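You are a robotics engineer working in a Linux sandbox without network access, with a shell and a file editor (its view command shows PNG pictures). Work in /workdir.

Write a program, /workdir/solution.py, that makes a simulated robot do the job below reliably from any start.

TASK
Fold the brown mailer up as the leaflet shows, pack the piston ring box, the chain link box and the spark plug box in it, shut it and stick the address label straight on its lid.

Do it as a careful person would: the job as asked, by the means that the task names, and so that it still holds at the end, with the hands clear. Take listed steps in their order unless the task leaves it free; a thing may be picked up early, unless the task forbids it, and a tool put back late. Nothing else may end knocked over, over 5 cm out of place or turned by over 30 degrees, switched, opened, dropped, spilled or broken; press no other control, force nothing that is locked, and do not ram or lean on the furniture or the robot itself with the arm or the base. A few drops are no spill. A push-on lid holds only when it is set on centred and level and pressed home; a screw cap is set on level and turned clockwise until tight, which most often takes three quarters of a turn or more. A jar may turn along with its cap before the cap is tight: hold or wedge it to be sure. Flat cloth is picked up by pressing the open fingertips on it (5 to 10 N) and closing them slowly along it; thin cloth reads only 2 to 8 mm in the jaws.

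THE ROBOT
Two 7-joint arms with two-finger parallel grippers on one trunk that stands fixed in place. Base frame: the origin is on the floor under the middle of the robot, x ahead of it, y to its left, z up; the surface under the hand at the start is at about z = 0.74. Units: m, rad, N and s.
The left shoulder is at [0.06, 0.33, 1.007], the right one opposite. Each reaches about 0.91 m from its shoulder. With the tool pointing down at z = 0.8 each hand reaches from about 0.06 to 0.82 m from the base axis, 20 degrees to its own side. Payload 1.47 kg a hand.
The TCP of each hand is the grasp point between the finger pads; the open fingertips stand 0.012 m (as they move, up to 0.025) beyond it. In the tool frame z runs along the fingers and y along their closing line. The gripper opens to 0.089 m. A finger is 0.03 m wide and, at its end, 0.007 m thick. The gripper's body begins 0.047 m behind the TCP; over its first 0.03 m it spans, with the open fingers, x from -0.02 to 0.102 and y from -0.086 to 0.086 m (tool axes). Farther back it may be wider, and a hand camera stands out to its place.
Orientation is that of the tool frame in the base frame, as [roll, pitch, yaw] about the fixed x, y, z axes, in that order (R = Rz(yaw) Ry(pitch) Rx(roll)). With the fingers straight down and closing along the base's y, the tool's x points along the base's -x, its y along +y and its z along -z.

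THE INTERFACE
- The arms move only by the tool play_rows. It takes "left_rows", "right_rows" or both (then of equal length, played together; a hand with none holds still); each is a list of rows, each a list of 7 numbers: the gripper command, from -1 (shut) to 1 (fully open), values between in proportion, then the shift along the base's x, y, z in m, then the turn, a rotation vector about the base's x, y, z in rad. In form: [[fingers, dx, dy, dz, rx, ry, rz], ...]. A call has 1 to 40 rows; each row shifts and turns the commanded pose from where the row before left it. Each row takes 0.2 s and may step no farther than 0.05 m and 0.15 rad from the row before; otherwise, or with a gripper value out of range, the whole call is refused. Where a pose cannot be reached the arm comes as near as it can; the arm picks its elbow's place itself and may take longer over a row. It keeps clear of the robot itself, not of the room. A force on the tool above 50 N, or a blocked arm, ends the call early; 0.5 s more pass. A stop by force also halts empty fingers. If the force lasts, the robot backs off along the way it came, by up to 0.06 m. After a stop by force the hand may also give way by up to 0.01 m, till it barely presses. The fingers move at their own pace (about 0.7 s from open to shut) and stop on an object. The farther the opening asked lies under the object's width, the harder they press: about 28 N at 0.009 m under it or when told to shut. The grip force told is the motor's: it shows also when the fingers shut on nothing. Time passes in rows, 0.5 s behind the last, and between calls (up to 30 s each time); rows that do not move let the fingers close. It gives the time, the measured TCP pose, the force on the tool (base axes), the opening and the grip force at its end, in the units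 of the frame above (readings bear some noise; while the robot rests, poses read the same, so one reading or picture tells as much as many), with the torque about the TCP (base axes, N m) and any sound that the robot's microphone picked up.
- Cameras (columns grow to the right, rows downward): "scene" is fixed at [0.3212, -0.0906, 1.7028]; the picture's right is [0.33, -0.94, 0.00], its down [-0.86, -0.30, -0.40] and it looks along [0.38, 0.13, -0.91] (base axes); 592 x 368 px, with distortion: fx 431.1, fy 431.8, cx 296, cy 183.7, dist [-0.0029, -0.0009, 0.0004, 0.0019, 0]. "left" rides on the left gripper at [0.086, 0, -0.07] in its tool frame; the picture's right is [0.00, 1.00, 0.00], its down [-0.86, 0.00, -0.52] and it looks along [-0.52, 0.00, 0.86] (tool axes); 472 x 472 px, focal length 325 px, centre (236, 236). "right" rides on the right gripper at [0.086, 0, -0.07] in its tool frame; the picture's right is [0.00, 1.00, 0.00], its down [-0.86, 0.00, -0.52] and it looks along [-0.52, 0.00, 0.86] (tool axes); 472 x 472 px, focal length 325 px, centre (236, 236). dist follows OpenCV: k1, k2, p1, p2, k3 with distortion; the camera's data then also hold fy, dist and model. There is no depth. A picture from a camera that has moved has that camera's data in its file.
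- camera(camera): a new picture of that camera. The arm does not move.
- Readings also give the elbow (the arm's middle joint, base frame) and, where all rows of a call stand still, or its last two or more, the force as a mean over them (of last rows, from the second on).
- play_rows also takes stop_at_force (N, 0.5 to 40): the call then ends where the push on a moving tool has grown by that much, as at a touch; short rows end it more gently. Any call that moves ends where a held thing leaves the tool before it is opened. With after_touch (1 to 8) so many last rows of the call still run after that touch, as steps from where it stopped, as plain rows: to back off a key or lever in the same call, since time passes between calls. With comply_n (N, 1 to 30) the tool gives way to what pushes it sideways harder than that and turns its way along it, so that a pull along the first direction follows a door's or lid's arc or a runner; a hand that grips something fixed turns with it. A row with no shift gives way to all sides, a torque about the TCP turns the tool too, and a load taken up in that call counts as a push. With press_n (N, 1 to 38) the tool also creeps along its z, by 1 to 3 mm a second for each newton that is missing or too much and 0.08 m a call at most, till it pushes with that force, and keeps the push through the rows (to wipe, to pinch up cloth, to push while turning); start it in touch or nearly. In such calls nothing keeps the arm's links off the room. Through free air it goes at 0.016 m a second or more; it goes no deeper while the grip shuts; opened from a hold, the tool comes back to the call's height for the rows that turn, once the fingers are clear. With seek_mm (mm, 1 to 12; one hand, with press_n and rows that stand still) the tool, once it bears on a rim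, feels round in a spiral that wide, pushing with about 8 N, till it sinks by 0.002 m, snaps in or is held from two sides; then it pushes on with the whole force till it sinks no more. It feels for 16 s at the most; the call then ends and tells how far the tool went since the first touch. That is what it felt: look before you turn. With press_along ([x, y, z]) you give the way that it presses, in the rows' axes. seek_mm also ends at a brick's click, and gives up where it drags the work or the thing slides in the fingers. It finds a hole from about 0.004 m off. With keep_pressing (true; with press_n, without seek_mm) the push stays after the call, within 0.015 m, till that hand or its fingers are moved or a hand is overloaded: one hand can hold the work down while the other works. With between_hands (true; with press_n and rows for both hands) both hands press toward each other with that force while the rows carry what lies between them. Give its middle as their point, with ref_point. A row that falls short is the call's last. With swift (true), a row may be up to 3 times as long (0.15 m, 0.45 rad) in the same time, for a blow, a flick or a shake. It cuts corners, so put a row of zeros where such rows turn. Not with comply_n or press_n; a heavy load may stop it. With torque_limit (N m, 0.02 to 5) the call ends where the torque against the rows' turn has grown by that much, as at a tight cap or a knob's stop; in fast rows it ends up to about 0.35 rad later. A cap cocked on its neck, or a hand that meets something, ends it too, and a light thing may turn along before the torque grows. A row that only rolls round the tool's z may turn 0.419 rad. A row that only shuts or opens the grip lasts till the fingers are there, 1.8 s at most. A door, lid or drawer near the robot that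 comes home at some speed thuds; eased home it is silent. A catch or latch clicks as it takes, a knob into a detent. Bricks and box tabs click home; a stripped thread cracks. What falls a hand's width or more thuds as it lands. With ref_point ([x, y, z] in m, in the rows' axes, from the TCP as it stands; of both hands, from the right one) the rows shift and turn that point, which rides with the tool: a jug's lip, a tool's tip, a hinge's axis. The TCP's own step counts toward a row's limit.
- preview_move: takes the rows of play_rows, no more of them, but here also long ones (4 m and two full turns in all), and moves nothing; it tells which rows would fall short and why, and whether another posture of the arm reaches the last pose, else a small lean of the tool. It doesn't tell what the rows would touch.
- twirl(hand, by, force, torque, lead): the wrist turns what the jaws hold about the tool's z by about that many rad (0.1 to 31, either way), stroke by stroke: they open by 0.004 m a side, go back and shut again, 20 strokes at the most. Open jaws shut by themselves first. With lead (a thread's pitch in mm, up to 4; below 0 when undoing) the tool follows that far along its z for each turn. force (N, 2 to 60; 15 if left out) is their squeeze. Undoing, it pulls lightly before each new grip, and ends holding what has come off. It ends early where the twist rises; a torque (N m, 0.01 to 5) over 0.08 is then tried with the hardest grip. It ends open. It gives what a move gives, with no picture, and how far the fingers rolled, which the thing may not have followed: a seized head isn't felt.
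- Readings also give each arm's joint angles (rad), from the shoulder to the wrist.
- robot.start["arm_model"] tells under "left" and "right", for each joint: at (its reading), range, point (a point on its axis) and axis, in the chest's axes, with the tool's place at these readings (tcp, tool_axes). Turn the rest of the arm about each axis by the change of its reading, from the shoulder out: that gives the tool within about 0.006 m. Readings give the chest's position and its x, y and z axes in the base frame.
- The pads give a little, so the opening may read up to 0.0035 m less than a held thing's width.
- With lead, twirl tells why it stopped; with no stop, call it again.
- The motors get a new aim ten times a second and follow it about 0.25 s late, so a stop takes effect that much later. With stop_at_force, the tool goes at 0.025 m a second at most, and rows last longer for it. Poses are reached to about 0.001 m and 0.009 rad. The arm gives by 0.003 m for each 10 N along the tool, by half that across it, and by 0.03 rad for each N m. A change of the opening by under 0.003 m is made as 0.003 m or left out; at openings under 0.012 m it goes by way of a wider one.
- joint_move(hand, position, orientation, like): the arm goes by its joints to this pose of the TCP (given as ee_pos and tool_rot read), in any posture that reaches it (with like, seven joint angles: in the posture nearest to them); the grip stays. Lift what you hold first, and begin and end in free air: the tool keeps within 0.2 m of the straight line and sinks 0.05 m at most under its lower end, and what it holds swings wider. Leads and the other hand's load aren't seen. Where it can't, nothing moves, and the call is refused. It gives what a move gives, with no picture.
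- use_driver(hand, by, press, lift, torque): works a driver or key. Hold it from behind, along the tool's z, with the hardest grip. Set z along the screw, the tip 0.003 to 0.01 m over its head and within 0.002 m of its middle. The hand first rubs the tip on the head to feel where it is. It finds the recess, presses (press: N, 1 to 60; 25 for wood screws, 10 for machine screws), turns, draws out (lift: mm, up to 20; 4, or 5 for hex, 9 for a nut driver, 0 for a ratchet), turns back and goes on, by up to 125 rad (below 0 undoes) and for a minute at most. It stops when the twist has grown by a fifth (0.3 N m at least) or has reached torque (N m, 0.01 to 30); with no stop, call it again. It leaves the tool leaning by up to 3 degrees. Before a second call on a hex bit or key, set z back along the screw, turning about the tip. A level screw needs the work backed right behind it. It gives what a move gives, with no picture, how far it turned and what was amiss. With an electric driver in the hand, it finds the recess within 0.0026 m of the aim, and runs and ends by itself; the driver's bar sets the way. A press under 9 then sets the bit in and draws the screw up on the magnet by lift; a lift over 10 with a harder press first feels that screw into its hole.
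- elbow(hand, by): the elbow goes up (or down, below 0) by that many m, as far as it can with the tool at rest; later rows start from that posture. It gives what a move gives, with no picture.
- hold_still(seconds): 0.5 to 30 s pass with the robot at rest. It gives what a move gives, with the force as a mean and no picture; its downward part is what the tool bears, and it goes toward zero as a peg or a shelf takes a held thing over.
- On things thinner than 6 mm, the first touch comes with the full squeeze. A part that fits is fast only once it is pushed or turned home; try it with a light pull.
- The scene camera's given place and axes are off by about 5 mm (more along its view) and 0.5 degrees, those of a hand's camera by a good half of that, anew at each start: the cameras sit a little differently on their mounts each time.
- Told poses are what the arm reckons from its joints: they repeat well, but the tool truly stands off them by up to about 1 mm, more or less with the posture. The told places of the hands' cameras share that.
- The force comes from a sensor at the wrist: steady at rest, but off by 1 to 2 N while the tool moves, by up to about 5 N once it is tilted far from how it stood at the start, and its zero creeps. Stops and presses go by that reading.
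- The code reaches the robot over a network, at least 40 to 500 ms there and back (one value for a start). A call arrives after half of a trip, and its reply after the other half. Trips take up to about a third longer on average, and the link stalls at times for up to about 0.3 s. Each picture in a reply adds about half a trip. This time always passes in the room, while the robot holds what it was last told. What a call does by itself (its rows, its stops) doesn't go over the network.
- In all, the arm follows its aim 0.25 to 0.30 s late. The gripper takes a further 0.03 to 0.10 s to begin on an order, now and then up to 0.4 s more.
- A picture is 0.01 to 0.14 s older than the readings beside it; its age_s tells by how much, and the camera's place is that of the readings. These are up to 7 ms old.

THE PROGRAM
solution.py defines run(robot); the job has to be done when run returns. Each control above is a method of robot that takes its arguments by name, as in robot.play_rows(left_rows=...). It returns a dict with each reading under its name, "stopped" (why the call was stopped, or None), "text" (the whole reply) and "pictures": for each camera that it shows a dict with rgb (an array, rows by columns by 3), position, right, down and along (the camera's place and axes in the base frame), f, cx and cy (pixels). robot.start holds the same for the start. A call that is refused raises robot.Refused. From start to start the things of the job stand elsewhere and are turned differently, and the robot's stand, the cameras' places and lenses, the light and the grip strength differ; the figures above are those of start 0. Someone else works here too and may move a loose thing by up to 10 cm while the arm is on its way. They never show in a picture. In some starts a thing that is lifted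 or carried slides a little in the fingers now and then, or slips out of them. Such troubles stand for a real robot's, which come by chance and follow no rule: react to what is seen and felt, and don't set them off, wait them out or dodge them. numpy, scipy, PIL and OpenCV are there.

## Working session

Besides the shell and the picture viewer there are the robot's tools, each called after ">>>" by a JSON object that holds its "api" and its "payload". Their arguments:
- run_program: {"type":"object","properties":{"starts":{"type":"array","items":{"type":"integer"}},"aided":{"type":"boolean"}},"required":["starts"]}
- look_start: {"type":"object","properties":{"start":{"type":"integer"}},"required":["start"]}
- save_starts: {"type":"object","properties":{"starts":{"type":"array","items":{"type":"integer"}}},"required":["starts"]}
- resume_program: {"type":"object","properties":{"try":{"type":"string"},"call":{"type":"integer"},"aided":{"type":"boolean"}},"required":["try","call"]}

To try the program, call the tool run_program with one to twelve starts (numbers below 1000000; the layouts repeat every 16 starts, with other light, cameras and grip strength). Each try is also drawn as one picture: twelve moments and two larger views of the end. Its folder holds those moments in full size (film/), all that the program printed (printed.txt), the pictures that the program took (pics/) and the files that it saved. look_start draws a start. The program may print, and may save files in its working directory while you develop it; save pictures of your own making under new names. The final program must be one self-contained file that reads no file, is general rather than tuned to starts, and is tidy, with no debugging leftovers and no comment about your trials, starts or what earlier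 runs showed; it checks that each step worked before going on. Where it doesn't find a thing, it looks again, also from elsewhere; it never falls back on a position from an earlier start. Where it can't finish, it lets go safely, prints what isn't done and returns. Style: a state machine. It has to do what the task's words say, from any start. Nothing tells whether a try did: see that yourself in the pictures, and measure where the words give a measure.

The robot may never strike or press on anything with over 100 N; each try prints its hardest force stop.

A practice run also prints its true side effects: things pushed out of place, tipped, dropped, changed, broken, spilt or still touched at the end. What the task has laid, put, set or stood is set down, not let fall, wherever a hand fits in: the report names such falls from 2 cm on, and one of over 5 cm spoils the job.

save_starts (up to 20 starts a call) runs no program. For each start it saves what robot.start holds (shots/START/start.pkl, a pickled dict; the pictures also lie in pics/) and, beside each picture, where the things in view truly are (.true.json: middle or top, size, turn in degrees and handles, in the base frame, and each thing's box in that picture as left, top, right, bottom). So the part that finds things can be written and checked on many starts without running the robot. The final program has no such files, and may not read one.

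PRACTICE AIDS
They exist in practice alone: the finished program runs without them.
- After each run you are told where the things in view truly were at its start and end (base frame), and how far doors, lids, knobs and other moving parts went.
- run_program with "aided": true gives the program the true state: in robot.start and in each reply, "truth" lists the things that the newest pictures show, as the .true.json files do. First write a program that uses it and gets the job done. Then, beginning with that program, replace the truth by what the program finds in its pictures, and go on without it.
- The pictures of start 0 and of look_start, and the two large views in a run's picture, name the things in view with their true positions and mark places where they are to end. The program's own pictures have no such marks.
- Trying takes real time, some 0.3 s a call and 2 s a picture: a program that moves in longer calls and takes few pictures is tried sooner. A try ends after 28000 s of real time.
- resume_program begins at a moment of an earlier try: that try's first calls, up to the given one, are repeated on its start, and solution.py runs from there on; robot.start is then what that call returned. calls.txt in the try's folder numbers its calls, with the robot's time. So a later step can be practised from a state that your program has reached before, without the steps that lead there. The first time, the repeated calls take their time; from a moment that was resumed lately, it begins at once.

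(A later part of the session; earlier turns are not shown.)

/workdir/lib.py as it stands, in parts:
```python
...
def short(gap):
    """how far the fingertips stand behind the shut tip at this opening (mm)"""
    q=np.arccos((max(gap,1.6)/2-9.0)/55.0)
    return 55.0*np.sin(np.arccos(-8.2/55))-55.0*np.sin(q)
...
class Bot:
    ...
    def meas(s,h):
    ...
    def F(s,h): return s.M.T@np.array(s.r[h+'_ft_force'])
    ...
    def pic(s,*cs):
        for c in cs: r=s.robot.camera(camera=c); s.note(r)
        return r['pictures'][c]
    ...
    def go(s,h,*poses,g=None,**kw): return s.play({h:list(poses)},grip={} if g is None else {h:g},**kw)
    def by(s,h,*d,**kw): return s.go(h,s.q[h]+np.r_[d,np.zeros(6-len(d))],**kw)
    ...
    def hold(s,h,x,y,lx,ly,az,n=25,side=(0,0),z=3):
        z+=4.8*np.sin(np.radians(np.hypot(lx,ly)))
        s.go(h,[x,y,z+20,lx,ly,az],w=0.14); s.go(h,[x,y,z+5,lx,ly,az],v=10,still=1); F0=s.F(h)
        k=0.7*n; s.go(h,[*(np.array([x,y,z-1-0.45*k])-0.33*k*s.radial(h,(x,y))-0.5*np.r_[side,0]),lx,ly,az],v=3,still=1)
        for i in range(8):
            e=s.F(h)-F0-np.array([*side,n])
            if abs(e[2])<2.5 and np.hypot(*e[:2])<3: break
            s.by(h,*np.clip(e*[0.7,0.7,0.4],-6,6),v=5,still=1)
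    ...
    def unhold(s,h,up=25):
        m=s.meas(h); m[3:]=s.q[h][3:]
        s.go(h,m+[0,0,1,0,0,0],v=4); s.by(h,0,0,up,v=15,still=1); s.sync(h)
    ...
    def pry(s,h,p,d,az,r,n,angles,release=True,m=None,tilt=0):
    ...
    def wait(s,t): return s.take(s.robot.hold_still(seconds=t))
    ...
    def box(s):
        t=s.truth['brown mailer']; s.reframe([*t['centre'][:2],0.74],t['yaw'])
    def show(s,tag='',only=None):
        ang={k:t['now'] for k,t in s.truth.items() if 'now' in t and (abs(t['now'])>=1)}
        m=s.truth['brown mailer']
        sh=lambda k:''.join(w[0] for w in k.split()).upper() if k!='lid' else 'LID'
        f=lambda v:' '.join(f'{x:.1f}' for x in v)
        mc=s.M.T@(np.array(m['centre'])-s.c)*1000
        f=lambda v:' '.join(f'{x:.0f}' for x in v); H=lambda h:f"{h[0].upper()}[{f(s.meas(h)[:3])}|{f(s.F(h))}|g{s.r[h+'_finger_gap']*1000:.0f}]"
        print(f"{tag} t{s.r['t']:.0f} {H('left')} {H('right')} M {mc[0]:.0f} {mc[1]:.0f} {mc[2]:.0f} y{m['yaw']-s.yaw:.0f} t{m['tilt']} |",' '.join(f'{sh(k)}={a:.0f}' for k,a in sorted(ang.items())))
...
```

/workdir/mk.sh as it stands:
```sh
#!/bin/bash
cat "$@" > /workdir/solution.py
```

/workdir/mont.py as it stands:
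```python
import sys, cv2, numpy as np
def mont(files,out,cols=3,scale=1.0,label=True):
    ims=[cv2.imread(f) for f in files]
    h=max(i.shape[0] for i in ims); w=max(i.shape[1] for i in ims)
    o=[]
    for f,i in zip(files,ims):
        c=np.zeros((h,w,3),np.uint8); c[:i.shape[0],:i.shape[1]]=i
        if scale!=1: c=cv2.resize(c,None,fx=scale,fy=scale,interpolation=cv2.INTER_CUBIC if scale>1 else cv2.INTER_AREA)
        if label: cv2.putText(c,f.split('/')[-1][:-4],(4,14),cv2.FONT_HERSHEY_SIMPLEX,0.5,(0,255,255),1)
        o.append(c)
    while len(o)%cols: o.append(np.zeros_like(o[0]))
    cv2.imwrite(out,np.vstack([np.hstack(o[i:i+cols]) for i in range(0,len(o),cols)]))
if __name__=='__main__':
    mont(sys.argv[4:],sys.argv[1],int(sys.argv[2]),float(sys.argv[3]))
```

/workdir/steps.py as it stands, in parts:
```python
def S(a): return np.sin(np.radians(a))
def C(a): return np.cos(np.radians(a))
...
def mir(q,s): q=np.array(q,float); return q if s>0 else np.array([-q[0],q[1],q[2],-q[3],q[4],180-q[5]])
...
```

>>> {"api": "resume_program", "payload": {"try": "043_start13", "call": 55, "aided": true}}

```text
start 13: the program ran to its end; ended at 208 s after 23 calls; force stops 0; side effects: parcel is still touched; picture: runs/045_start13/film.png
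truly, at the start (base frame, m): brown mailer middle [0.459, -0.053, 0.741], turned -94.0 degrees; piston ring box middle [0.447, 0.264, 0.748], turned -10.0 degrees; brown mailer inside top [0.463, -0.053, 0.743], turned -94.0 degrees; chain link box middle [0.726, 0.177, 0.748], turned 61.0 degrees; spark plug box middle [0.581, 0.235, 0.75], turned -64.0 degrees; address label middle [0.638, -0.281, 0.815], turned -114.0 degrees; brown mailer right outer wall middle [0.45, -0.175, 0.741], turned to -0.0 degrees (shut 90.0, open 0.0); brown mailer right wall top middle [0.447, -0.21, 0.741], turned to 0.0 degrees (shut 90.0, open 0.0); brown mailer right front ear middle [0.367, -0.158, 0.741], turned to -0.0 degrees (shut 90.0, open 0.0); brown mailer right inner wall middle [0.445, -0.244, 0.741], turned to 0.0 degrees (shut 90.0, open 0.0); brown mailer right back ear middle [0.535, -0.17, 0.741], turned to 0.0 degrees (shut 90.0, open 0.0); brown mailer front wall middle [0.374, -0.047, 0.741], turned to 0.0 degrees (shut 90.0, open 0.0); brown mailer left inner wall middle [0.473, 0.138, 0.741], turned to 0.0 degrees (shut 90.0, open 0.0); new cylinder barrel middle [0.44, 0.428, 0.778], turned -90.0 degrees; brown mailer back wall middle [0.544, -0.059, 0.741], turned to -0.0 degrees (shut 90.0, open 0.0); brown mailer left wall top middle [0.47, 0.104, 0.741], turned to 0.0 degrees (shut 90.0, open 0.0)
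truly, at the end (base frame, m): brown mailer middle [0.45, -0.05, 0.741], turned -95.0 degrees; piston ring box middle [0.447, 0.264, 0.748], turned -10.0 degrees; chain link box middle [0.726, 0.177, 0.748], turned 61.0 degrees; spark plug box middle [0.581, 0.235, 0.75], turned -64.0 degrees; address label middle [0.638, -0.281, 0.815], turned -114.0 degrees; brown mailer front wall middle [0.391, -0.044, 0.772], turned to 81.3 degrees (shut 90.0, open 0.0); brown mailer back wall middle [0.512, -0.055, 0.772], turned to 75.5 degrees (shut 90.0, open 0.0); brown mailer left back ear middle [0.526, 0.055, 0.769], turned to -13.8 degrees (shut 90.0, open 0.0); brown mailer right front ear middle [0.407, -0.135, 0.775], turned to 87.4 degrees (shut 90.0, open 0.0); brown mailer right back ear middle [0.481, -0.14, 0.777], turned to 90.9 degrees (shut 90.0, open 0.0); brown mailer lid middle [0.556, -0.059, 0.84], turned to -30.5 degrees (shut 90.0, open 0.0); brown mailer right inner wall middle [0.433, -0.24, 0.742], turned to -0.0 degrees (shut 90.0, open 0.0); brown mailer right wall top middle [0.436, -0.206, 0.742], turned to 0.2 degrees (shut 90.0, open 0.0); brown mailer right lid wing middle [0.547, -0.161, 0.84], turned to 1.1 degrees (shut 90.0, open 0.0); brown mailer right outer wall middle [0.439, -0.172, 0.741], turned to 0.0 degrees (shut 90.0, open 0.0); brown mailer left lid wing middle [0.566, 0.043, 0.84], turned to 0.0 degrees (shut 90.0, open 0.0)
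truly, parts that move: brown mailer right outer wall turns from 90 (shut) to 0 (open) degrees: -0 at the start, -0 to -0 on the way, 0 at the end; brown mailer right wall top turns from 90 (shut) to 0 (open) degrees: 0 at the start, 0 to 0.2 on the way, 0.2 at the end; brown mailer right front ear turns from 90 (shut) to 0 (open) degrees: -0 at the start, -8 to 147.3 on the way, 87.4 at the end; brown mailer right inner wall turns from 90 (shut) to 0 (open) degrees: 0 at the start, 0 to 0 on the way, -0 at the end; brown mailer right back ear turns from 90 (shut) to 0 (open) degrees: 0 at the start, -13.8 to 152.9 on the way, 90.9 at the end; brown mailer front wall turns from 90 (shut) to 0 (open) degrees: 0 at the start, 0 to 86.1 on the way, 81.3 at the end; brown mailer left inner wall turns from 90 (shut) to 0 (open) degrees: 0 at the start, 0 to 0 on the way, -0 at the end; brown mailer back wall turns from 90 (shut) to 0 (open) degrees: -0 at the start, -0 to 89.9 on the way, 75.5 at the end
hold t160 L[-22 -4 3|-0 -2 22|g0] R[261 60 170|-0 0 -0|g0] M 0 0 1 y0 t0 | BW=82 FW=85 LBE=-14 LID=-29 RBE=-14 RFE=-8
e90 t168 L[-22 -5 3|-3 -4 24|g0] R[102 20 13|1 -0 -0|g0] M -1 -1 1 y-1 t0 | BW=90 FW=85 LBE=-14 LID=-30 RBE=84 RFE=-8 RLW=1
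be t180 L[-22 -5 3|-2 -3 23|g0] R[61 23 12|0 -1 0|g0] M -1 -1 1 y-1 t0 | BW=76 FW=85 LBE=-14 LID=-30 RBE=153 RFE=-8 RLW=1
rel t183 L[-22 -4 3|-2 -3 23|g0] R[136 -10 17|-0 -0 0|g0] M -1 -1 1 y-1 t0 | BW=76 FW=85 LBE=-14 LID=-30 RBE=91 RFE=-8 RLW=1
e90 t191 L[-22 -4 3|-1 -3 22|g0] R[101 -19 12|2 0 0|g0] M -1 -1 1 y-1 t0 | BW=76 FW=86 LBE=-14 LID=-30 RBE=91 RFE=86 RLW=1
fe t202 L[-22 -4 3|-1 -2 22|g0] R[62 -22 11|0 1 1|g0] M 0 -1 1 y-1 t0 | BW=76 FW=82 LBE=-14 LID=-30 RBE=91 RFE=147 RLW=1
rel t204 L[-22 -4 3|-2 -2 22|g0] R[136 -9 19|0 -0 0|g0] M 0 -1 1 y-1 t0 | BW=76 FW=81 LBE=-14 LID=-30 RBE=91 RFE=87 RLW=1
```

```bash
cd /workdir && cat >> steps.py <<'E'
def side(b,s):
    h,o=('right','left') if s>0 else ('left','right'); M=lambda *L:[mir(q,s) for q in L]; az=180 if s>0 else 0
    at=lambda x,z,l=0:[x+15,0,z,l,0,180]
    b.go(h,*M([245,0,60,0,0,180]),v=40,w=0.14)
    b.pry(h,(s*220,0),(-s,0),az,63,7,[0,15,35,55,75])
    b.go(h,*M(at(226,1)),v=15); b.show('eng')
    b.go(h,*M(at(211,1),at(206,12),at(196,24),at(175,35),at(150,40,5),at(125,40,10),at(105,40,15)),v=8); b.show('in')
    b.wait(4); b.go(h,*M(at(150,42,10),at(195,42,0)),v=15); b.show('rel')
    b.pry(h,(s*162,0),(-s,0),az,70,7,[0,15,30,45],release=False)
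    b.go(h,*M(at(125,45,5),at(105,42,10),at(90,40,15)),v=8); b.show('out'); b.wait(4)
    b.go(h,*M(at(125,45,10),at(170,45,0),at(170,110,0)),v=15); b.show('rel')
E
cat > e.py <<'E'
def run(robot):
    b=Bot(robot); b.box()
    b.unhold('left',10); b.hold('left',-20,-3,-15,0,-90,28)
    side(b,1); b.go('right',[185,0,120,10,0,262],w=0.14); b.pic('right','scene')
E
./mk.sh lib.py steps.py e.py; tail -1 runs/045*/calls.txt
```

```text
78 208.3 s camera
```

>>> {"api": "resume_program", "payload": {"try": "045_start13", "call": 78, "aided": true}}

```text
start 13: the program ran to its end; ended at 277 s after 34 calls; force stops 0; side effects: parcel is still touched; picture: runs/046_start13/film.png
truly, at the start (base frame, m): brown mailer middle [0.459, -0.053, 0.741], turned -94.0 degrees; piston ring box middle [0.447, 0.264, 0.748], turned -10.0 degrees; brown mailer inside top [0.463, -0.053, 0.743], turned -94.0 degrees; chain link box middle [0.726, 0.177, 0.748], turned 61.0 degrees; spark plug box middle [0.581, 0.235, 0.75], turned -64.0 degrees; address label middle [0.638, -0.281, 0.815], turned -114.0 degrees; brown mailer right outer wall middle [0.45, -0.175, 0.741], turned to -0.0 degrees (shut 90.0, open 0.0); brown mailer right wall top middle [0.447, -0.21, 0.741], turned to 0.0 degrees (shut 90.0, open 0.0); brown mailer right front ear middle [0.367, -0.158, 0.741], turned to -0.0 degrees (shut 90.0, open 0.0); brown mailer right inner wall middle [0.445, -0.244, 0.741], turned to 0.0 degrees (shut 90.0, open 0.0); brown mailer right back ear middle [0.535, -0.17, 0.741], turned to 0.0 degrees (shut 90.0, open 0.0); brown mailer front wall middle [0.374, -0.047, 0.741], turned to 0.0 degrees (shut 90.0, open 0.0); brown mailer left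 inner wall middle [0.473, 0.138, 0.741], turned to 0.0 degrees (shut 90.0, open 0.0); new cylinder barrel middle [0.44, 0.428, 0.778], turned -90.0 degrees; brown mailer back wall middle [0.544, -0.059, 0.741], turned to -0.0 degrees (shut 90.0, open 0.0); brown mailer left wall top middle [0.47, 0.104, 0.741], turned to 0.0 degrees (shut 90.0, open 0.0)
truly, at the end (base frame, m): brown mailer middle [0.448, -0.048, 0.741], turned -95.0 degrees; piston ring box middle [0.447, 0.264, 0.748], turned -10.0 degrees; brown mailer inside top [0.452, -0.048, 0.743], turned -95.0 degrees; chain link box middle [0.726, 0.177, 0.748], turned 61.0 degrees; spark plug box middle [0.581, 0.235, 0.75], turned -64.0 degrees; address label middle [0.638, -0.281, 0.815], turned -114.0 degrees; brown mailer front wall middle [0.39, -0.043, 0.772], turned to 81.3 degrees (shut 90.0, open 0.0); brown mailer back wall middle [0.51, -0.053, 0.772], turned to 75.5 degrees (shut 90.0, open 0.0); brown mailer right inner wall middle [0.438, -0.165, 0.819], turned to 74.8 degrees (shut 90.0, open 0.0); brown mailer right wall top middle [0.437, -0.182, 0.792], turned to 4.0 degrees (shut 90.0, open 0.0); brown mailer left back ear middle [0.525, 0.057, 0.769], turned to -13.7 degrees (shut 90.0, open 0.0); brown mailer right front ear middle [0.406, -0.133, 0.775], turned to 87.4 degrees (shut 90.0, open 0.0); brown mailer right back ear middle [0.479, -0.138, 0.777], turned to 90.8 degrees (shut 90.0, open 0.0); brown mailer lid middle [0.555, -0.057, 0.84], turned to -30.5 degrees (shut 90.0, open 0.0); brown mailer right outer wall middle [0.438, -0.159, 0.765], turned to 48.6 degrees (shut 90.0, open 0.0); brown mailer right lid wing middle [0.546, -0.159, 0.84], turned to 1.0 degrees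 (shut 90.0, open 0.0)
truly, parts that move: brown mailer right outer wall turns from 90 (shut) to 0 (open) degrees: -0 at the start, -0 to 88.6 on the way, 48.6 at the end; brown mailer right wall top turns from 90 (shut) to 0 (open) degrees: 0 at the start, 0 to 15.1 on the way, 4 at the end; brown mailer right front ear turns from 90 (shut) to 0 (open) degrees: -0 at the start, -8 to 147.3 on the way, 87.4 at the end; brown mailer right inner wall turns from 90 (shut) to 0 (open) degrees: 0 at the start, 0 to 130.4 on the way, 74.8 at the end; brown mailer right back ear turns from 90 (shut) to 0 (open) degrees: 0 at the start, -13.8 to 152.9 on the way, 90.8 at the end; brown mailer front wall turns from 90 (shut) to 0 (open) degrees: 0 at the start, 0 to 86.1 on the way, 81.3 at the end; brown mailer left inner wall turns from 90 (shut) to 0 (open) degrees: 0 at the start, 0 to 0 on the way, -0 at the end; brown mailer back wall turns from 90 (shut) to 0 (open) degrees: -0 at the start, -0 to 89.9 on the way, 75.5 at the end
pry 0:8.6 15:7.8 35:7.8 55:7.0 75:0.8 t234 L[-22 -5 3|-1 -1 27|g0] R[189 -2 58|2 -0 1|g0] M -2 -2 1 y0 t0 | BW=76 FW=81 LBE=-14 LID=-30 RBE=91 RFE=87 RIW=57 RLW=1 ROW=5 RWT=14
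eng t238 L[-22 -5 3|-1 -1 27|g0] R[242 -0 1|0 0 0|g0] M -2 -2 1 y0 t0 | BW=76 FW=81 LBE=-14 LID=-30 RBE=91 RFE=87 RIW=26 RLW=1 RWT=3
in t242 L[-22 -5 3|-1 -1 27|g0] R[120 0 40|1 0 2|g0] M -2 -2 1 y0 t0 | BW=76 FW=81 LBE=-14 LID=-30 RBE=91 RFE=87 RIW=130 RLW=1 ROW=2 RWT=11
rel t250 L[-22 -5 3|-1 -1 27|g0] R[210 -0 42|0 0 -0|g0] M -2 -2 1 y0 t0 | BW=76 FW=81 LBE=-14 LID=-30 RBE=91 RFE=87 RIW=75 RLW=1 RWT=4
pry 0:5.5 0:6.5 15:5.4 30:6.4 45:3.3 t263 L[-22 -5 3|-1 -1 27|g0] R[153 -1 48|4 0 1|g0] M -2 -2 1 y0 t0 | BW=76 FW=81 LBE=-14 LID=-30 RBE=91 RFE=87 RIW=76 RLW=1 ROW=46 RWT=5
out t265 L[-22 -5 3|-1 -1 27|g0] R[106 0 40|2 0 0|g0] M -2 -2 1 y0 t0 | BW=76 FW=81 LBE=-14 LID=-30 RBE=91 RFE=89 RIW=75 RLW=1 ROW=89 RWT=4
rel t272 L[-22 -5 3|-1 -1 27|g0] R[185 -0 111|0 0 0|g0] M -2 -2 1 y0 t0 | BW=76 FW=81 LBE=-14 LID=-30 RBE=91 RFE=87 RIW=75 RLW=1 ROW=49 RWT=4
```

```bash
cd /workdir && cat >> steps.py <<'E'
def J(x,z,gap,lean,y=0): return [x+gap/2*C(lean)-short(gap)*S(lean),y,z-gap/2*S(lean)-short(gap)*C(lean),lean,0,270]
def roll(b,s,W,v=6):
    h='right' if s>0 else 'left'
    for w in W:
        b.go(h,mir(J(*w),s),gaps=[w[2]],v=v,w=0.1); b.show(str(w))
E
cat > e.py <<'E'
def run(robot):
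    b=Bot(robot); b.box(); b.lax=True
    b.go('right',J(135,112,62,25),gaps=[62]); print(b.r['right_joint angles'])
    roll(b,1,[(110,92,62,25),(76,78,60,25),(58,70,48,25),(56,58,42,18),(60,44,35,10),(70,30,23,3),(76,26,17,0)]); b.pic('right','left','scene')
E
./mk.sh lib.py steps.py e.py; tail -1 runs/046*/calls.txt
```

```text
112 276.5 s camera
```

>>> {"api": "resume_program", "payload": {"try": "046_start13", "call": 112, "aided": true}}

```text
start 13: the program ran to its end; ended at 292 s after 11 calls; force stops 0; side effects: parcel is still touched; parcel right side is still touched; parcel right inner is still touched; picture: runs/047_start13/film.png
truly, at the start (base frame, m): brown mailer middle [0.459, -0.053, 0.741], turned -94.0 degrees; piston ring box middle [0.447, 0.264, 0.748], turned -10.0 degrees; brown mailer inside top [0.463, -0.053, 0.743], turned -94.0 degrees; chain link box middle [0.726, 0.177, 0.748], turned 61.0 degrees; spark plug box middle [0.581, 0.235, 0.75], turned -64.0 degrees; address label middle [0.638, -0.281, 0.815], turned -114.0 degrees; brown mailer right outer wall middle [0.45, -0.175, 0.741], turned to -0.0 degrees (shut 90.0, open 0.0); brown mailer right wall top middle [0.447, -0.21, 0.741], turned to 0.0 degrees (shut 90.0, open 0.0); brown mailer right front ear middle [0.367, -0.158, 0.741], turned to -0.0 degrees (shut 90.0, open 0.0); brown mailer right inner wall middle [0.445, -0.244, 0.741], turned to 0.0 degrees (shut 90.0, open 0.0); brown mailer right back ear middle [0.535, -0.17, 0.741], turned to 0.0 degrees (shut 90.0, open 0.0); brown mailer front wall middle [0.374, -0.047, 0.741], turned to 0.0 degrees (shut 90.0, open 0.0); brown mailer left inner wall middle [0.473, 0.138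, 0.741], turned to 0.0 degrees (shut 90.0, open 0.0); new cylinder barrel middle [0.44, 0.428, 0.778], turned -90.0 degrees; brown mailer back wall middle [0.544, -0.059, 0.741], turned to -0.0 degrees (shut 90.0, open 0.0); brown mailer left wall top middle [0.47, 0.104, 0.741], turned to 0.0 degrees (shut 90.0, open 0.0)
truly, at the end (base frame, m): brown mailer middle [0.448, -0.048, 0.741], turned -95.0 degrees; piston ring box middle [0.447, 0.264, 0.748], turned -10.0 degrees; brown mailer inside top [0.452, -0.048, 0.743], turned -95.0 degrees; chain link box middle [0.726, 0.177, 0.748], turned 61.0 degrees; spark plug box middle [0.581, 0.235, 0.75], turned -64.0 degrees; address label middle [0.638, -0.281, 0.815], turned -114.0 degrees; brown mailer right wall top middle [0.441, -0.136, 0.807], turned to 37.2 degrees (shut 90.0, open 0.0); brown mailer right inner wall middle [0.442, -0.123, 0.781], turned to 122.0 degrees (shut 90.0, open 0.0); brown mailer right outer wall middle [0.44, -0.138, 0.773], turned to 90.1 degrees (shut 90.0, open 0.0); brown mailer right front ear middle [0.406, -0.132, 0.775], turned to 89.6 degrees (shut 90.0, open 0.0); brown mailer front wall middle [0.39, -0.043, 0.772], turned to 81.2 degrees (shut 90.0, open 0.0); brown mailer back wall middle [0.51, -0.053, 0.772], turned to 76.2 degrees (shut 90.0, open 0.0); brown mailer left outer wall middle [0.459, 0.074, 0.742], turned to 0.1 degrees (shut 90.0, open 0.0); brown mailer left back ear middle [0.524, 0.057, 0.769], turned to -13.7 degrees (shut 90.0, open 0.0); brown mailer right lid wing middle [0.545, -0.159, 0.841], turned to 1.0 degrees (shut 90.0, open 0.0); brown mailer lid middle [0.554, -0.057, 0.84], turned to -30.5 degrees (shut 90.0, open 0.0)
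truly, parts that move: brown mailer right outer wall turns from 90 (shut) to 0 (open) degrees: -0 at the start, -0 to 90.4 on the way, 90.1 at the end; brown mailer right wall top turns from 90 (shut) to 0 (open) degrees: 0 at the start, 0 to 37.2 on the way, 37.2 at the end; brown mailer right front ear turns from 90 (shut) to 0 (open) degrees: -0 at the start, -0 to 90.1 on the way, 89.6 at the end; brown mailer right inner wall turns from 90 (shut) to 0 (open) degrees: 0 at the start, 0 to 130.4 on the way, 122 at the end; brown mailer right back ear turns from 90 (shut) to 0 (open) degrees: 0 at the start, 0 to 90.9 on the way, 89.6 at the end; brown mailer front wall turns from 90 (shut) to 0 (open) degrees: 0 at the start, 0 to 81.3 on the way, 81.2 at the end; brown mailer left inner wall turns from 90 (shut) to 0 (open) degrees: 0 at the start, 0 to 0 on the way, 0 at the end; brown mailer back wall turns from 90 (shut) to 0 (open) degrees: -0 at the start, -0 to 76.2 on the way, 76.2 at the end
[-1.63, 0.801, 1.681, 2.574, -0.599, 0.686, -2.519]
(110, 92, 62, 25) t280 L[-20 -3 3|-1 -1 27|g0] R[137 1 76|1 -0 1|g62] M 0 0 1 y0 t0 | BW=76 FW=81 LBE=-14 LID=-30 RBE=91 RFE=87 RIW=77 RLW=1 ROW=49 RWT=4
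(76, 78, 60, 25) t283 L[-20 -3 3|-1 -1 27|g0] R[102 1 63|1 -0 1|g60] M 0 0 1 y0 t0 | BW=76 FW=81 LBE=-14 LID=-30 RBE=91 RFE=87 RIW=95 RLW=1 ROW=62 RWT=6
(58, 70, 48, 25) t284 L[-20 -3 3|-1 -1 27|g0] R[80 1 59|1 -1 1|g48] M 0 0 1 y0 t0 | BW=76 FW=81 LBE=-14 LID=-30 RBE=91 RFE=87 RIW=97 RLW=1 ROW=78 RWT=6
(56, 58, 42, 18) t286 L[-20 -3 3|-1 -1 27|g0] R[76 0 51|1 1 2|g42] M 0 0 1 y0 t0 | BW=76 FW=81 LBE=-14 LID=-30 RBE=91 RFE=88 RIW=106 RLW=1 ROW=85 RWT=7
(60, 44, 35, 10) t288 L[-20 -3 3|-1 -1 27|g0] R[76 0 42|-1 -0 1|g35] M 0 0 1 y0 t0 | BW=76 FW=81 LBE=-14 LID=-30 RBE=89 RFE=89 RIW=122 RLW=1 ROW=89 RWT=9
(70, 30, 23, 3) t289 L[-20 -3 3|-0 -1 26|g0] R[80 1 36|3 -4 15|g24] M 0 0 1 y0 t0 | BW=76 FW=81 LBE=-14 LID=-30 RBE=90 RFE=90 RIW=126 RLW=1 ROW=90 RWT=25
(76, 26, 17, 0) t291 L[-20 -3 3|-1 -1 26|g0] R[82 1 34|1 -4 18|g21] M 0 0 1 y0 t0 | BW=76 FW=81 LBE=-14 LID=-30 RBE=90 RFE=90 RIW=123 RLW=1 ROW=90 RWT=35
```

```bash
cd /workdir && python3 mont.py tmp/a.png 3 1.0 runs/047*/pics/*_right.png runs/047*/pics/*_left.png runs/047*/pics/*_scene.png; ls runs/047*/pics; grep -n "def short" -A4 lib.py
```

```text
151_scene.json
151_scene.png
160_right.json
160_right.png
161_left.json
161_left.png
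163_scene.json
163_scene.png
15:def short(gap):
16-    """how far the fingertips stand behind the shut tip at this opening (mm)"""
17-    q=np.arccos((max(gap,1.6)/2-9.0)/55.0)
18-    return 55.0*np.sin(np.arccos(-8.2/55))-55.0*np.sin(q)
19-def grip_of(gap): return -1. if gap<=0 else min(1.,gap/44.45-1)
```

View /workdir/tmp/a.png

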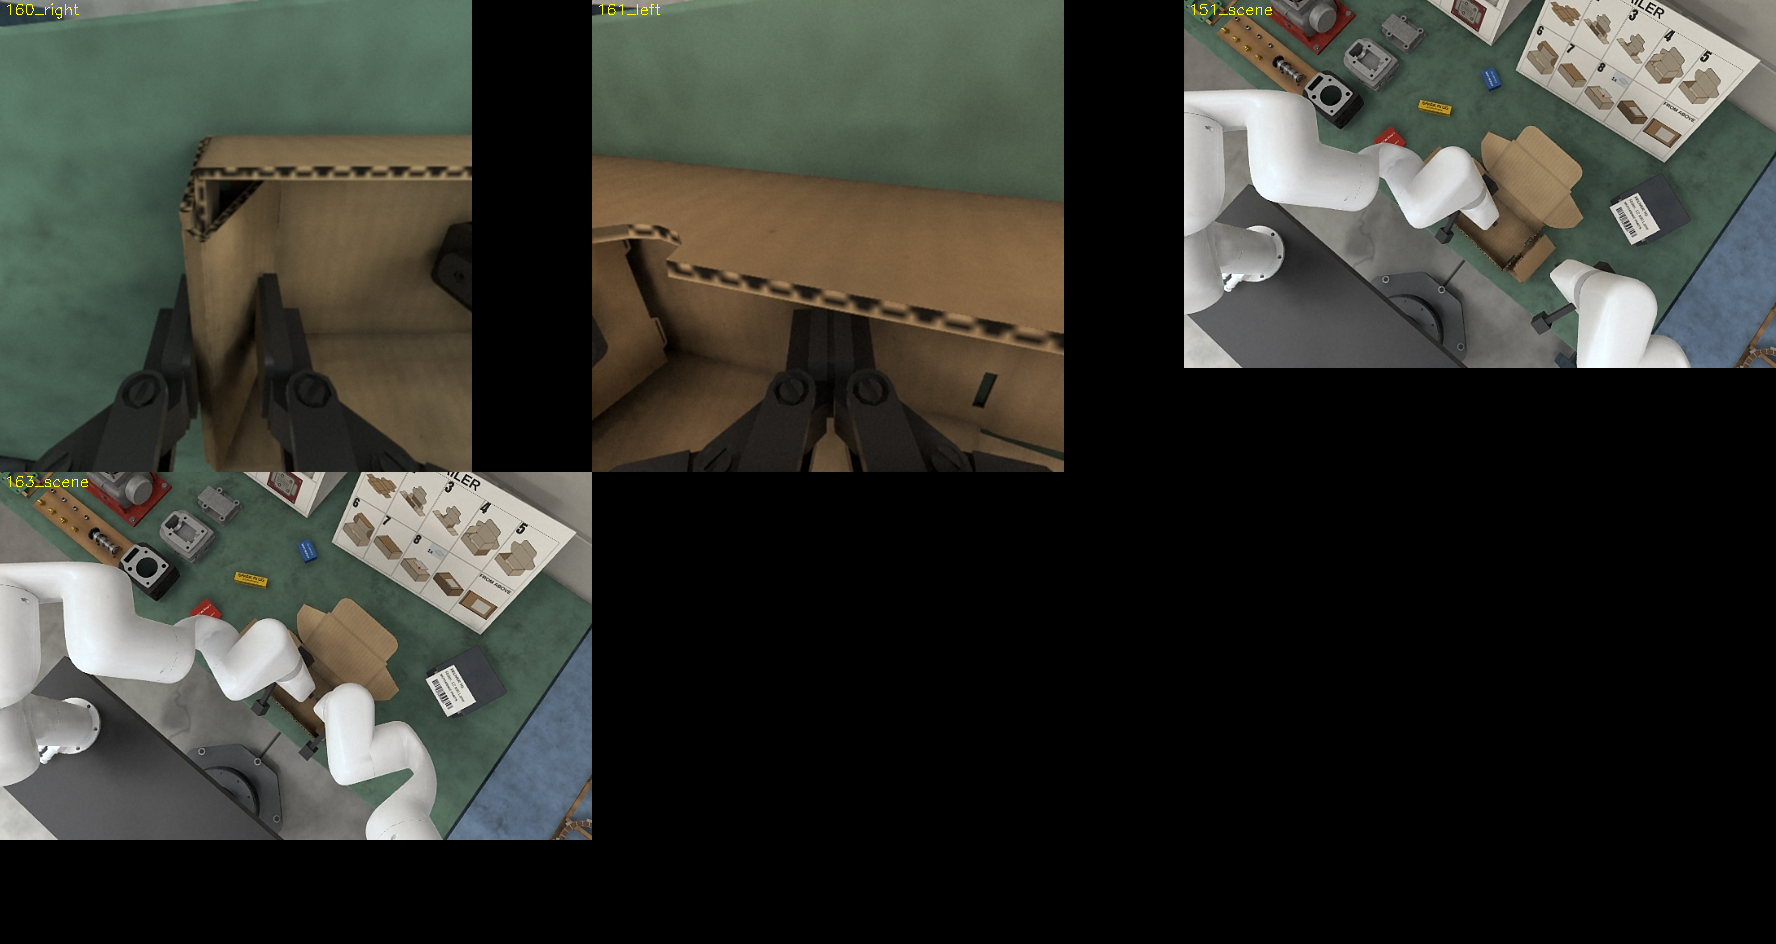

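```bash
cd /workdir && cat > e.py <<'E'
def run(robot):
    b=Bot(robot); b.lax=True; b.box()
    b.go('right',[82,1,30,0,0,270],g=0,still=5); b.show('shut'); print(b.r['right_finger_force'])
    b.go('right',[84,1,26,0,0,270],still=5); b.show('shut')
    b.wait(4); b.show('w')
    for i in range(3):
        m=b.meas('right'); gap=b.r['right_finger_gap']*1000
        b.go('right',[m[0],1,m[2],0,0,270],g=gap+8,still=4); b.show('open')
        b.go('right',[m[0],1,max(m[2]-8,10),0,0,270],still=1,v=5); b.show('down')
        b.go('right',[m[0]+2,1,max(m[2]-10,10),0,0,270],g=0,still=6); b.show('shut')
    b.pic('right','left')
E
./mk.sh lib.py steps.py e.py; tail -1 runs/047*/calls.txt
```

```text
123 291.6 s camera
```

>>> {"api": "resume_program", "payload": {"try": "047_start13", "call": 123, "aided": true}}

```text
start 13: the program ran to its end; ended at 318 s after 14 calls; force stops 0; side effects: parcel is still touched; parcel right side is still touched; parcel right inner is still touched; picture: runs/048_start13/film.png
truly, at the start (base frame, m): brown mailer middle [0.459, -0.053, 0.741], turned -94.0 degrees; piston ring box middle [0.447, 0.264, 0.748], turned -10.0 degrees; brown mailer inside top [0.463, -0.053, 0.743], turned -94.0 degrees; chain link box middle [0.726, 0.177, 0.748], turned 61.0 degrees; spark plug box middle [0.581, 0.235, 0.75], turned -64.0 degrees; address label middle [0.638, -0.281, 0.815], turned -114.0 degrees; brown mailer right outer wall middle [0.45, -0.175, 0.741], turned to -0.0 degrees (shut 90.0, open 0.0); brown mailer right wall top middle [0.447, -0.21, 0.741], turned to 0.0 degrees (shut 90.0, open 0.0); brown mailer right front ear middle [0.367, -0.158, 0.741], turned to -0.0 degrees (shut 90.0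, open 0.0); brown mailer right inner wall middle [0.445, -0.244, 0.741], turned to 0.0 degrees (shut 90.0, open 0.0); brown mailer right back ear middle [0.535, -0.17, 0.741], turned to 0.0 degrees (shut 90.0, open 0.0); brown mailer front wall middle [0.374, -0.047, 0.741], turned to 0.0 degrees (shut 90.0, open 0.0); brown mailer left inner wall middle [0.473, 0.138, 0.741], turned to 0.0 degrees (shut 90.0, open 0.0); new cylinder barrel middle [0.44, 0.428, 0.778], turned -90.0 degrees; brown mailer back wall middle [0.544, -0.059, 0.741], turned to -0.0 degrees (shut 90.0, open 0.0); brown mailer left wall top middle [0.47, 0.104, 0.741], turned to 0.0 degrees (shut 90.0, open 0.0)
truly, at the end (base frame, m): brown mailer middle [0.448, -0.048, 0.741], turned -95.0 degrees; piston ring box middle [0.447, 0.264, 0.748], turned -10.0 degrees; brown mailer inside top [0.452, -0.048, 0.743], turned -95.0 degrees; chain link box middle [0.726, 0.177, 0.748], turned 61.0 degrees; spark plug box middle [0.581, 0.235, 0.75], turned -64.0 degrees; address label middle [0.638, -0.281, 0.815], turned -114.0 degrees; brown mailer right outer wall middle [0.441, -0.138, 0.773], turned to 90.4 degrees (shut 90.0, open 0.0); brown mailer right inner wall middle [0.441, -0.132, 0.777], turned to 120.0 degrees (shut 90.0, open 0.0); brown mailer right front ear middle [0.406, -0.132, 0.775], turned to 89.9 degrees (shut 90.0, open 0.0); brown mailer right back ear middle [0.476, -0.138, 0.775], turned to 89.9 degrees (shut 90.0, open 0.0); brown mailer right wall top middle [0.441, -0.135, 0.806], turned to 59.6 degrees (shut 90.0, open 0.0); brown mailer front wall middle [0.39, -0.043, 0.772], turned to 81.4 degrees (shut 90.0, open 0.0); brown mailer back wall middle [0.507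, -0.053, 0.773], turned to 80.5 degrees (shut 90.0, open 0.0); brown mailer left outer wall middle [0.459, 0.074, 0.742], turned to 0.1 degrees (shut 90.0, open 0.0); brown mailer left back ear middle [0.522, 0.056, 0.77], turned to -13.7 degrees (shut 90.0, open 0.0); brown mailer right lid wing middle [0.537, -0.159, 0.844], turned to 1.0 degrees (shut 90.0, open 0.0)
truly, parts that move: brown mailer right outer wall turns from 90 (shut) to 0 (open) degrees: -0 at the start, -0 to 90.5 on the way, 90.4 at the end; brown mailer right wall top turns from 90 (shut) to 0 (open) degrees: 0 at the start, 0 to 59.6 on the way, 59.6 at the end; brown mailer right front ear turns from 90 (shut) to 0 (open) degrees: -0 at the start, -0 to 90.1 on the way, 89.9 at the end; brown mailer right inner wall turns from 90 (shut) to 0 (open) degrees: 0 at the start, 0 to 126.2 on the way, 120 at the end; brown mailer right back ear turns from 90 (shut) to 0 (open) degrees: 0 at the start, 0 to 90.8 on the way, 89.9 at the end; brown mailer front wall turns from 90 (shut) to 0 (open) degrees: 0 at the start, 0 to 81.4 on the way, 81.4 at the end; brown mailer left inner wall turns from 90 (shut) to 0 (open) degrees: 0 at the start, 0 to 0 on the way, 0 at the end; brown mailer back wall turns from 90 (shut) to 0 (open) degrees: -0 at the start, -0 to 80.5 on the way, 80.5 at the end
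shut t294 L[-20 -3 3|-1 -0 26|g0] R[85 1 31|8 -7 24|g15] M 0 0 1 y0 t0 | BW=77 FW=81 LBE=-14 RBE=90 RFE=90 RIW=123 RLW=1 ROW=90 RWT=46
19.2
shut t296 L[-20 -3 3|-1 -0 26|g0] R[87 2 26|6 -4 20|g10] M 0 0 1 y0 t0 | BW=78 FW=81 LBE=-14 RBE=90 RFE=90 RIW=123 RLW=1 ROW=90 RWT=56
w t301 L[-21 -3 3|-1 -0 26|g0] R[87 2 26|7 -3 19|g9] M -0 1 1 y0 t0 | BW=79 FW=81 LBE=-14 RBE=90 RFE=90 RIW=121 RLW=1 ROW=90 RWT=58
open t303 L[-20 -3 3|-1 -1 27|g0] R[88 0 19|-3 -1 0|g18] M -0 1 1 y0 t0 | BW=79 FW=81 LBE=-14 RBE=90 RFE=90 RIW=122 RLW=1 ROW=90 RWT=52
down t304 L[-20 -3 3|-1 -1 27|g0] R[88 1 12|-3 -0 2|g18] M -0 1 1 y0 t0 | BW=80 FW=81 LBE=-14 RBE=90 RFE=90 RIW=122 RLW=1 ROW=90 RWT=54
shut t306 L[-20 -3 3|-1 -1 27|g0] R[88 1 12|-7 1 2|g9] M -0 1 1 y0 t0 | BW=80 FW=81 LBE=-14 RBE=90 RFE=90 RIW=121 RLW=1 ROW=90 RWT=58
open t308 L[-20 -3 3|-1 -1 26|g0] R[90 0 5|-2 1 1|g18] M -0 1 1 y0 t0 | BW=80 FW=81 LBE=-14 RBE=90 RFE=90 RIW=121 RLW=1 ROW=90 RWT=57
down t309 L[-20 -3 3|-1 -1 27|g0] R[89 -0 4|-1 -0 2|g18] M -0 1 1 y0 t0 | BW=80 FW=81 LBE=-14 RBE=90 RFE=90 RIW=120 RLW=1 ROW=90 RWT=57
shut t311 L[-20 -3 3|-1 -1 27|g0] R[88 -0 4|-8 1 0|g9] M -0 1 1 y0 t0 | BW=80 FW=81 LBE=-14 RBE=90 RFE=90 RIW=121 RLW=1 ROW=90 RWT=59
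open t313 L[-20 -3 3|-0 -0 26|g0] R[86 0 2|-3 -4 12|g18] M -0 1 1 y0 t0 | BW=80 FW=81 LBE=-14 RBE=90 RFE=90 RIW=120 RLW=1 ROW=90 RWT=59
down t315 L[-20 -2 3|-1 -0 26|g0] R[90 1 4|-0 -1 2|g17] M -0 1 1 y0 t0 | BW=80 FW=81 LBE=-14 RBE=90 RFE=90 RIW=119 RLW=1 ROW=90 RWT=59
shut t317 L[-20 -2 3|-0 -0 26|g0] R[88 1 4|-6 2 0|g9] M 0 0 1 y0 t0 | BW=80 FW=81 LBE=-14 RBE=90 RFE=90 RIW=120 RLW=1 ROW=90 RWT=60
```

```bash
cd /workdir && cat > e.py <<'E'
def run(robot):
    b=Bot(robot); b.lax=True; b.box()
    b.go('right',[87.5,1,14,0,0,270],g=14,still=3,v=8); b.show('open')
    b.go('right',[87.5,8,24,0,-15,270],[87.5,12,28,0,-28,270],v=8,w=0.08); b.show('lean')
    for z in(24,20,17,14,11,8):
        b.go('right',[87.5,12,z,0,-28,270],v=4,still=2); b.show(z)
        if b.F('right')[2]>30: break
    b.pic('right','left')
E
./mk.sh lib.py steps.py e.py; tail -1 runs/048*/calls.txt
```

```text
137 317.3 s camera
```

>>> {"api": "resume_program", "payload": {"try": "048_start13", "call": 137, "aided": true}}

```text
start 13: the program ran to its end; ended at 330 s after 10 calls; force stops 0; side effects: parcel is still touched; parcel right roll is still touched; parcel right inner is still touched; picture: runs/049_start13/film.png
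truly, at the start (base frame, m): brown mailer middle [0.459, -0.053, 0.741], turned -94.0 degrees; piston ring box middle [0.447, 0.264, 0.748], turned -10.0 degrees; brown mailer inside top [0.463, -0.053, 0.743], turned -94.0 degrees; chain link box middle [0.726, 0.177, 0.748], turned 61.0 degrees; spark plug box middle [0.581, 0.235, 0.75], turned -64.0 degrees; address label middle [0.638, -0.281, 0.815], turned -114.0 degrees; brown mailer right outer wall middle [0.45, -0.175, 0.741], turned to -0.0 degrees (shut 90.0, open 0.0); brown mailer right wall top middle [0.447, -0.21, 0.741], turned to 0.0 degrees (shut 90.0, open 0.0); brown mailer right front ear middle [0.367, -0.158, 0.741], turned to -0.0 degrees (shut 90.0, open 0.0); brown mailer right inner wall middle [0.445, -0.244, 0.741], turned to 0.0 degrees (shut 90.0, open 0.0); brown mailer right back ear middle [0.535, -0.17, 0.741], turned to 0.0 degrees (shut 90.0, open 0.0); brown mailer front wall middle [0.374, -0.047, 0.741], turned to 0.0 degrees (shut 90.0, open 0.0); brown mailer left inner wall middle [0.473, 0.138, 0.741], turned to 0.0 degrees (shut 90.0, open 0.0); new cylinder barrel middle [0.44, 0.428, 0.778], turned -90.0 degrees; brown mailer back wall middle [0.544, -0.059, 0.741], turned to -0.0 degrees (shut 90.0, open 0.0); brown mailer left wall top middle [0.47, 0.104, 0.741], turned to 0.0 degrees (shut 90.0, open 0.0)
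truly, at the end (base frame, m): brown mailer middle [0.449, -0.048, 0.741], turned -95.0 degrees; piston ring box middle [0.447, 0.264, 0.748], turned -10.0 degrees; brown mailer inside top [0.453, -0.049, 0.743], turned -95.0 degrees; chain link box middle [0.726, 0.177, 0.748], turned 61.0 degrees; spark plug box middle [0.581, 0.235, 0.75], turned -64.0 degrees; address label middle [0.638, -0.281, 0.815], turned -114.0 degrees; brown mailer right outer wall middle [0.441, -0.139, 0.773], turned to 90.4 degrees (shut 90.0, open 0.0); brown mailer right inner wall middle [0.441, -0.131, 0.776], turned to 109.9 degrees (shut 90.0, open 0.0); brown mailer right wall top middle [0.441, -0.135, 0.806], turned to 68.7 degrees (shut 90.0, open 0.0); brown mailer right back ear middle [0.476, -0.138, 0.775], turned to 90.0 degrees (shut 90.0, open 0.0); brown mailer right front ear middle [0.406, -0.132, 0.775], turned to 90.0 degrees (shut 90.0, open 0.0); brown mailer front wall middle [0.39, -0.043, 0.772], turned to 81.8 degrees (shut 90.0, open 0.0); brown mailer back wall middle [0.507, -0.053, 0.773], turned to 81.7 degrees (shut 90.0, open 0.0); brown mailer left outer wall middle [0.459, 0.074, 0.742], turned to 0.1 degrees (shut 90.0, open 0.0); brown mailer left back ear middle [0.522, 0.056, 0.77], turned to -13.6 degrees (shut 90.0, open 0.0); brown mailer right lid wing middle [0.535, -0.159, 0.845], turned to 1.0 degrees (shut 90.0, open 0.0)
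truly, parts that move: brown mailer right outer wall turns from 90 (shut) to 0 (open) degrees: -0 at the start, -0 to 90.5 on the way, 90.4 at the end; brown mailer right wall top turns from 90 (shut) to 0 (open) degrees: 0 at the start, 0 to 68.7 on the way, 68.7 at the end; brown mailer right front ear turns from 90 (shut) to 0 (open) degrees: -0 at the start, -0 to 90 on the way, 90 at the end; brown mailer right inner wall turns from 90 (shut) to 0 (open) degrees: 0 at the start, 0 to 123.3 on the way, 109.9 at the end; brown mailer right back ear turns from 90 (shut) to 0 (open) degrees: 0 at the start, 0 to 90 on the way, 90 at the end; brown mailer front wall turns from 90 (shut) to 0 (open) degrees: 0 at the start, 0 to 81.8 on the way, 81.8 at the end; brown mailer left inner wall turns from 90 (shut) to 0 (open) degrees: 0 at the start, 0 to 0 on the way, 0 at the end; brown mailer back wall turns from 90 (shut) to 0 (open) degrees: -0 at the start, -0 to 81.7 on the way, 81.7 at the end
open t319 L[-20 -3 3|-0 -0 26|g0] R[90 0 13|-3 -1 -0|g14] M 0 0 1 y0 t0 | BW=80 FW=81 LBE=-14 RBE=90 RFE=90 RIW=120 RLW=1 ROW=90 RWT=59
lean t321 L[-20 -3 3|-0 -0 26|g0] R[90 11 28|-3 -1 -0|g14] M 0 0 1 y0 t0 | BW=81 FW=81 LBE=-14 RBE=90 RFE=90 RIW=121 RLW=1 ROW=90 RWT=57
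24 t323 L[-20 -2 3|-0 -0 26|g0] R[90 13 25|-3 -0 2|g14] M 0 0 1 y0 t0 | BW=81 FW=82 LBE=-14 RBE=90 RFE=90 RIW=120 RLW=1 ROW=90 RWT=58
20 t324 L[-20 -2 3|-0 -0 26|g0] R[90 13 21|-3 0 2|g14] M 0 0 1 y0 t0 | BW=81 FW=82 LBE=-14 RBE=90 RFE=90 RIW=120 RLW=1 ROW=90 RWT=59
17 t325 L[-20 -3 3|-0 -0 26|g0] R[90 12 19|-1 -0 6|g14] M 0 0 1 y0 t0 | BW=81 FW=82 LBE=-14 RBE=90 RFE=90 RIW=120 RLW=1 ROW=90 RWT=60
14 t327 L[-20 -3 3|-0 0 26|g0] R[90 12 18|-0 -2 13|g14] M 0 0 1 y0 t0 | BW=81 FW=82 LBE=-14 RBE=90 RFE=90 RIW=118 RLW=1 ROW=90 RWT=61
11 t328 L[-20 -2 3|-0 0 26|g0] R[90 12 17|1 -4 19|g14] M 0 0 1 y0 t0 | BW=81 FW=82 LBE=-14 RBE=90 RFE=90 RIW=113 RLW=1 ROW=90 RWT=66
8 t330 L[-20 -2 3|0 0 26|g0] R[89 12 16|3 -6 27|g14] M -0 1 1 y0 t0 | BW=82 FW=82 LBE=-14 RBE=90 RFE=90 RIW=110 RLW=1 ROW=90 RWT=68
```

```bash
cd /workdir && cat > e.py <<'E'
def run(robot):
    b=Bot(robot); b.lax=True; b.box(); b.q['right']=np.array([87.5,12.3,8,0,-28,270])
    for i in range(6):
        b.by('right',0,-1,-2.2,v=3,still=2); b.show(i)
        if b.F('right')[2]>40: break
    b.wait(5); b.show('w'); print(b.r['text'][-600:])
    b.by('right',0,0,0,g=0,still=6); b.show('shut')
    b.pic('right','left')
E
./mk.sh lib.py steps.py e.py; tail -1 runs/049*/calls.txt
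```

```text
147 330.2 s camera
```

>>> {"api": "resume_program", "payload": {"try": "049_start13", "call": 147, "aided": true}}

```text
start 13: the program ran to its end; ended at 344 s after 7 calls; force stops 0; side effects: parcel is still touched; parcel right side is still touched; parcel right roll is still touched; parcel right inner is still touched; picture: runs/050_start13/film.png
truly, at the start (base frame, m): brown mailer middle [0.459, -0.053, 0.741], turned -94.0 degrees; piston ring box middle [0.447, 0.264, 0.748], turned -10.0 degrees; brown mailer inside top [0.463, -0.053, 0.743], turned -94.0 degrees; chain link box middle [0.726, 0.177, 0.748], turned 61.0 degrees; spark plug box middle [0.581, 0.235, 0.75], turned -64.0 degrees; address label middle [0.638, -0.281, 0.815], turned -114.0 degrees; brown mailer right outer wall middle [0.45, -0.175, 0.741], turned to -0.0 degrees (shut 90.0, open 0.0); brown mailer right wall top middle [0.447, -0.21, 0.741], turned to 0.0 degrees (shut 90.0, open 0.0); brown mailer right front ear middle [0.367, -0.158, 0.741], turned to -0.0 degrees (shut 90.0, open 0.0); brown mailer right inner wall middle [0.445, -0.244, 0.741], turned to 0.0 degrees (shut 90.0, open 0.0); brown mailer right back ear middle [0.535, -0.17, 0.741], turned to 0.0 degrees (shut 90.0, open 0.0); brown mailer front wall middle [0.374, -0.047, 0.741], turned to 0.0 degrees (shut 90.0, open 0.0); brown mailer left inner wall middle [0.473, 0.138, 0.741], turned to 0.0 degrees (shut 90.0, open 0.0); new cylinder barrel middle [0.44, 0.428, 0.778], turned -90.0 degrees; brown mailer back wall middle [0.544, -0.059, 0.741], turned to -0.0 degrees (shut 90.0, open 0.0); brown mailer left wall top middle [0.47, 0.104, 0.741],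 turned to 0.0 degrees (shut 90.0, open 0.0)
truly, at the end (base frame, m): brown mailer middle [0.449, -0.048, 0.741], turned -95.0 degrees; piston ring box middle [0.447, 0.264, 0.748], turned -10.0 degrees; brown mailer inside top [0.453, -0.048, 0.743], turned -95.0 degrees; chain link box middle [0.726, 0.177, 0.748], turned 61.0 degrees; spark plug box middle [0.581, 0.235, 0.75], turned -64.0 degrees; address label middle [0.638, -0.281, 0.815], turned -114.0 degrees; brown mailer right inner wall middle [0.442, -0.131, 0.776], turned to 110.1 degrees (shut 90.0, open 0.0); brown mailer right outer wall middle [0.441, -0.138, 0.773], turned to 90.5 degrees (shut 90.0, open 0.0); brown mailer right wall top middle [0.441, -0.135, 0.806], turned to 68.7 degrees (shut 90.0, open 0.0); brown mailer right back ear middle [0.476, -0.138, 0.775], turned to 90.7 degrees (shut 90.0, open 0.0); brown mailer right front ear middle [0.407, -0.132, 0.775], turned to 90.7 degrees (shut 90.0, open 0.0); brown mailer front wall middle [0.391, -0.043, 0.772], turned to 82.0 degrees (shut 90.0, open 0.0); brown mailer back wall middle [0.507, -0.053, 0.773], turned to 82.0 degrees (shut 90.0, open 0.0); brown mailer left outer wall middle [0.459, 0.074, 0.742], turned to 0.1 degrees (shut 90.0, open 0.0); brown mailer left back ear middle [0.522, 0.057, 0.771], turned to -13.6 degrees (shut 90.0, open 0.0); brown mailer right lid wing middle [0.535, -0.158, 0.845], turned to 1.0 degrees (shut 90.0, open 0.0)
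truly, parts that move: brown mailer right outer wall turns from 90 (shut) to 0 (open) degrees: -0 at the start, -0 to 90.5 on the way, 90.5 at the end; brown mailer right wall top turns from 90 (shut) to 0 (open) degrees: 0 at the start, 0 to 68.8 on the way, 68.7 at the end; brown mailer right front ear turns from 90 (shut) to 0 (open) degrees: -0 at the start, -0 to 90.8 on the way, 90.7 at the end; brown mailer right inner wall turns from 90 (shut) to 0 (open) degrees: 0 at the start, 0 to 120.9 on the way, 110.1 at the end; brown mailer right back ear turns from 90 (shut) to 0 (open) degrees: 0 at the start, 0 to 90.8 on the way, 90.7 at the end; brown mailer front wall turns from 90 (shut) to 0 (open) degrees: 0 at the start, 0 to 82 on the way, 82 at the end; brown mailer left inner wall turns from 90 (shut) to 0 (open) degrees: 0 at the start, 0 to 0 on the way, 0 at the end; brown mailer back wall turns from 90 (shut) to 0 (open) degrees: -0 at the start, -0 to 82 on the way, 82 at the end
0 t332 L[-20 -3 3|0 1 26|g0] R[89 11 16|4 -6 32|g14] M 0 0 1 y0 t0 | BW=82 FW=82 LBE=-14 RBE=90 RFE=90 RIW=110 RLW=1 ROW=90 RWT=69
1 t333 L[-20 -3 3|0 1 25|g0] R[89 11 16|4 -6 37|g14] M 0 0 1 y0 t0 | BW=82 FW=82 LBE=-14 RBE=90 RFE=90 RIW=110 RLW=1 ROW=90 RWT=69
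2 t334 L[-20 -3 3|0 1 26|g0] R[88 11 15|5 -5 42|g14] M 0 0 1 y0 t0 | BW=82 FW=82 LBE=-14 RBE=90 RFE=90 RIW=110 RLW=1 ROW=90 RWT=69
w t340 L[-20 -3 3|-0 1 26|g0] R[88 11 15|5 -5 41|g14] M 0 0 1 y0 t0 | BW=82 FW=82 LBE=-14 RBE=90 RFE=90 RIW=110 RLW=1 ROW=90 RWT=69
_gap: 0.0
left_finger_force: 21.7
left_joint angles: [0.524, 0.435, 0.176, 2.175, 0.377, 0.398, -2.889]
left_elbow: [0.2032, 0.2369, 1.2511]
right_ee_pos: [0.4416, -0.1361, 0.7772]
right_tool_rot: [3.117, 0.459, 3.046]
right_ft_force: [-4.9, -4.2, 41.2]
right_mean force: [-5.31, -4.46, 41.38]
right_torque: [0.45, 1.76, 0.25]
right_finger_gap: 0.014
right_finger_force: 0.0
right_joint angles: [-0.386, 0.25, 0.808, 2.529, -1.571, 0.358, -1.19]
right_elbow: [0.174, -0.3349, 1.2819]
chest position: [-0.001, 0.0001, 1.0069]
chest axes: [[1.0, 0.0, 0.001], [0.0, 1.0, -0.0001], [-0.001, 0.0001, 1.0]]
shut t343 L[-20 -3 3|-0 1 26|g0] R[87 11 16|5 -5 41|g11] M 0 0 1 y0 t0 | BW=82 FW=82 LBE=-14 RBE=91 RFE=91 RIW=110 RLW=1 ROW=90 RWT=69
```

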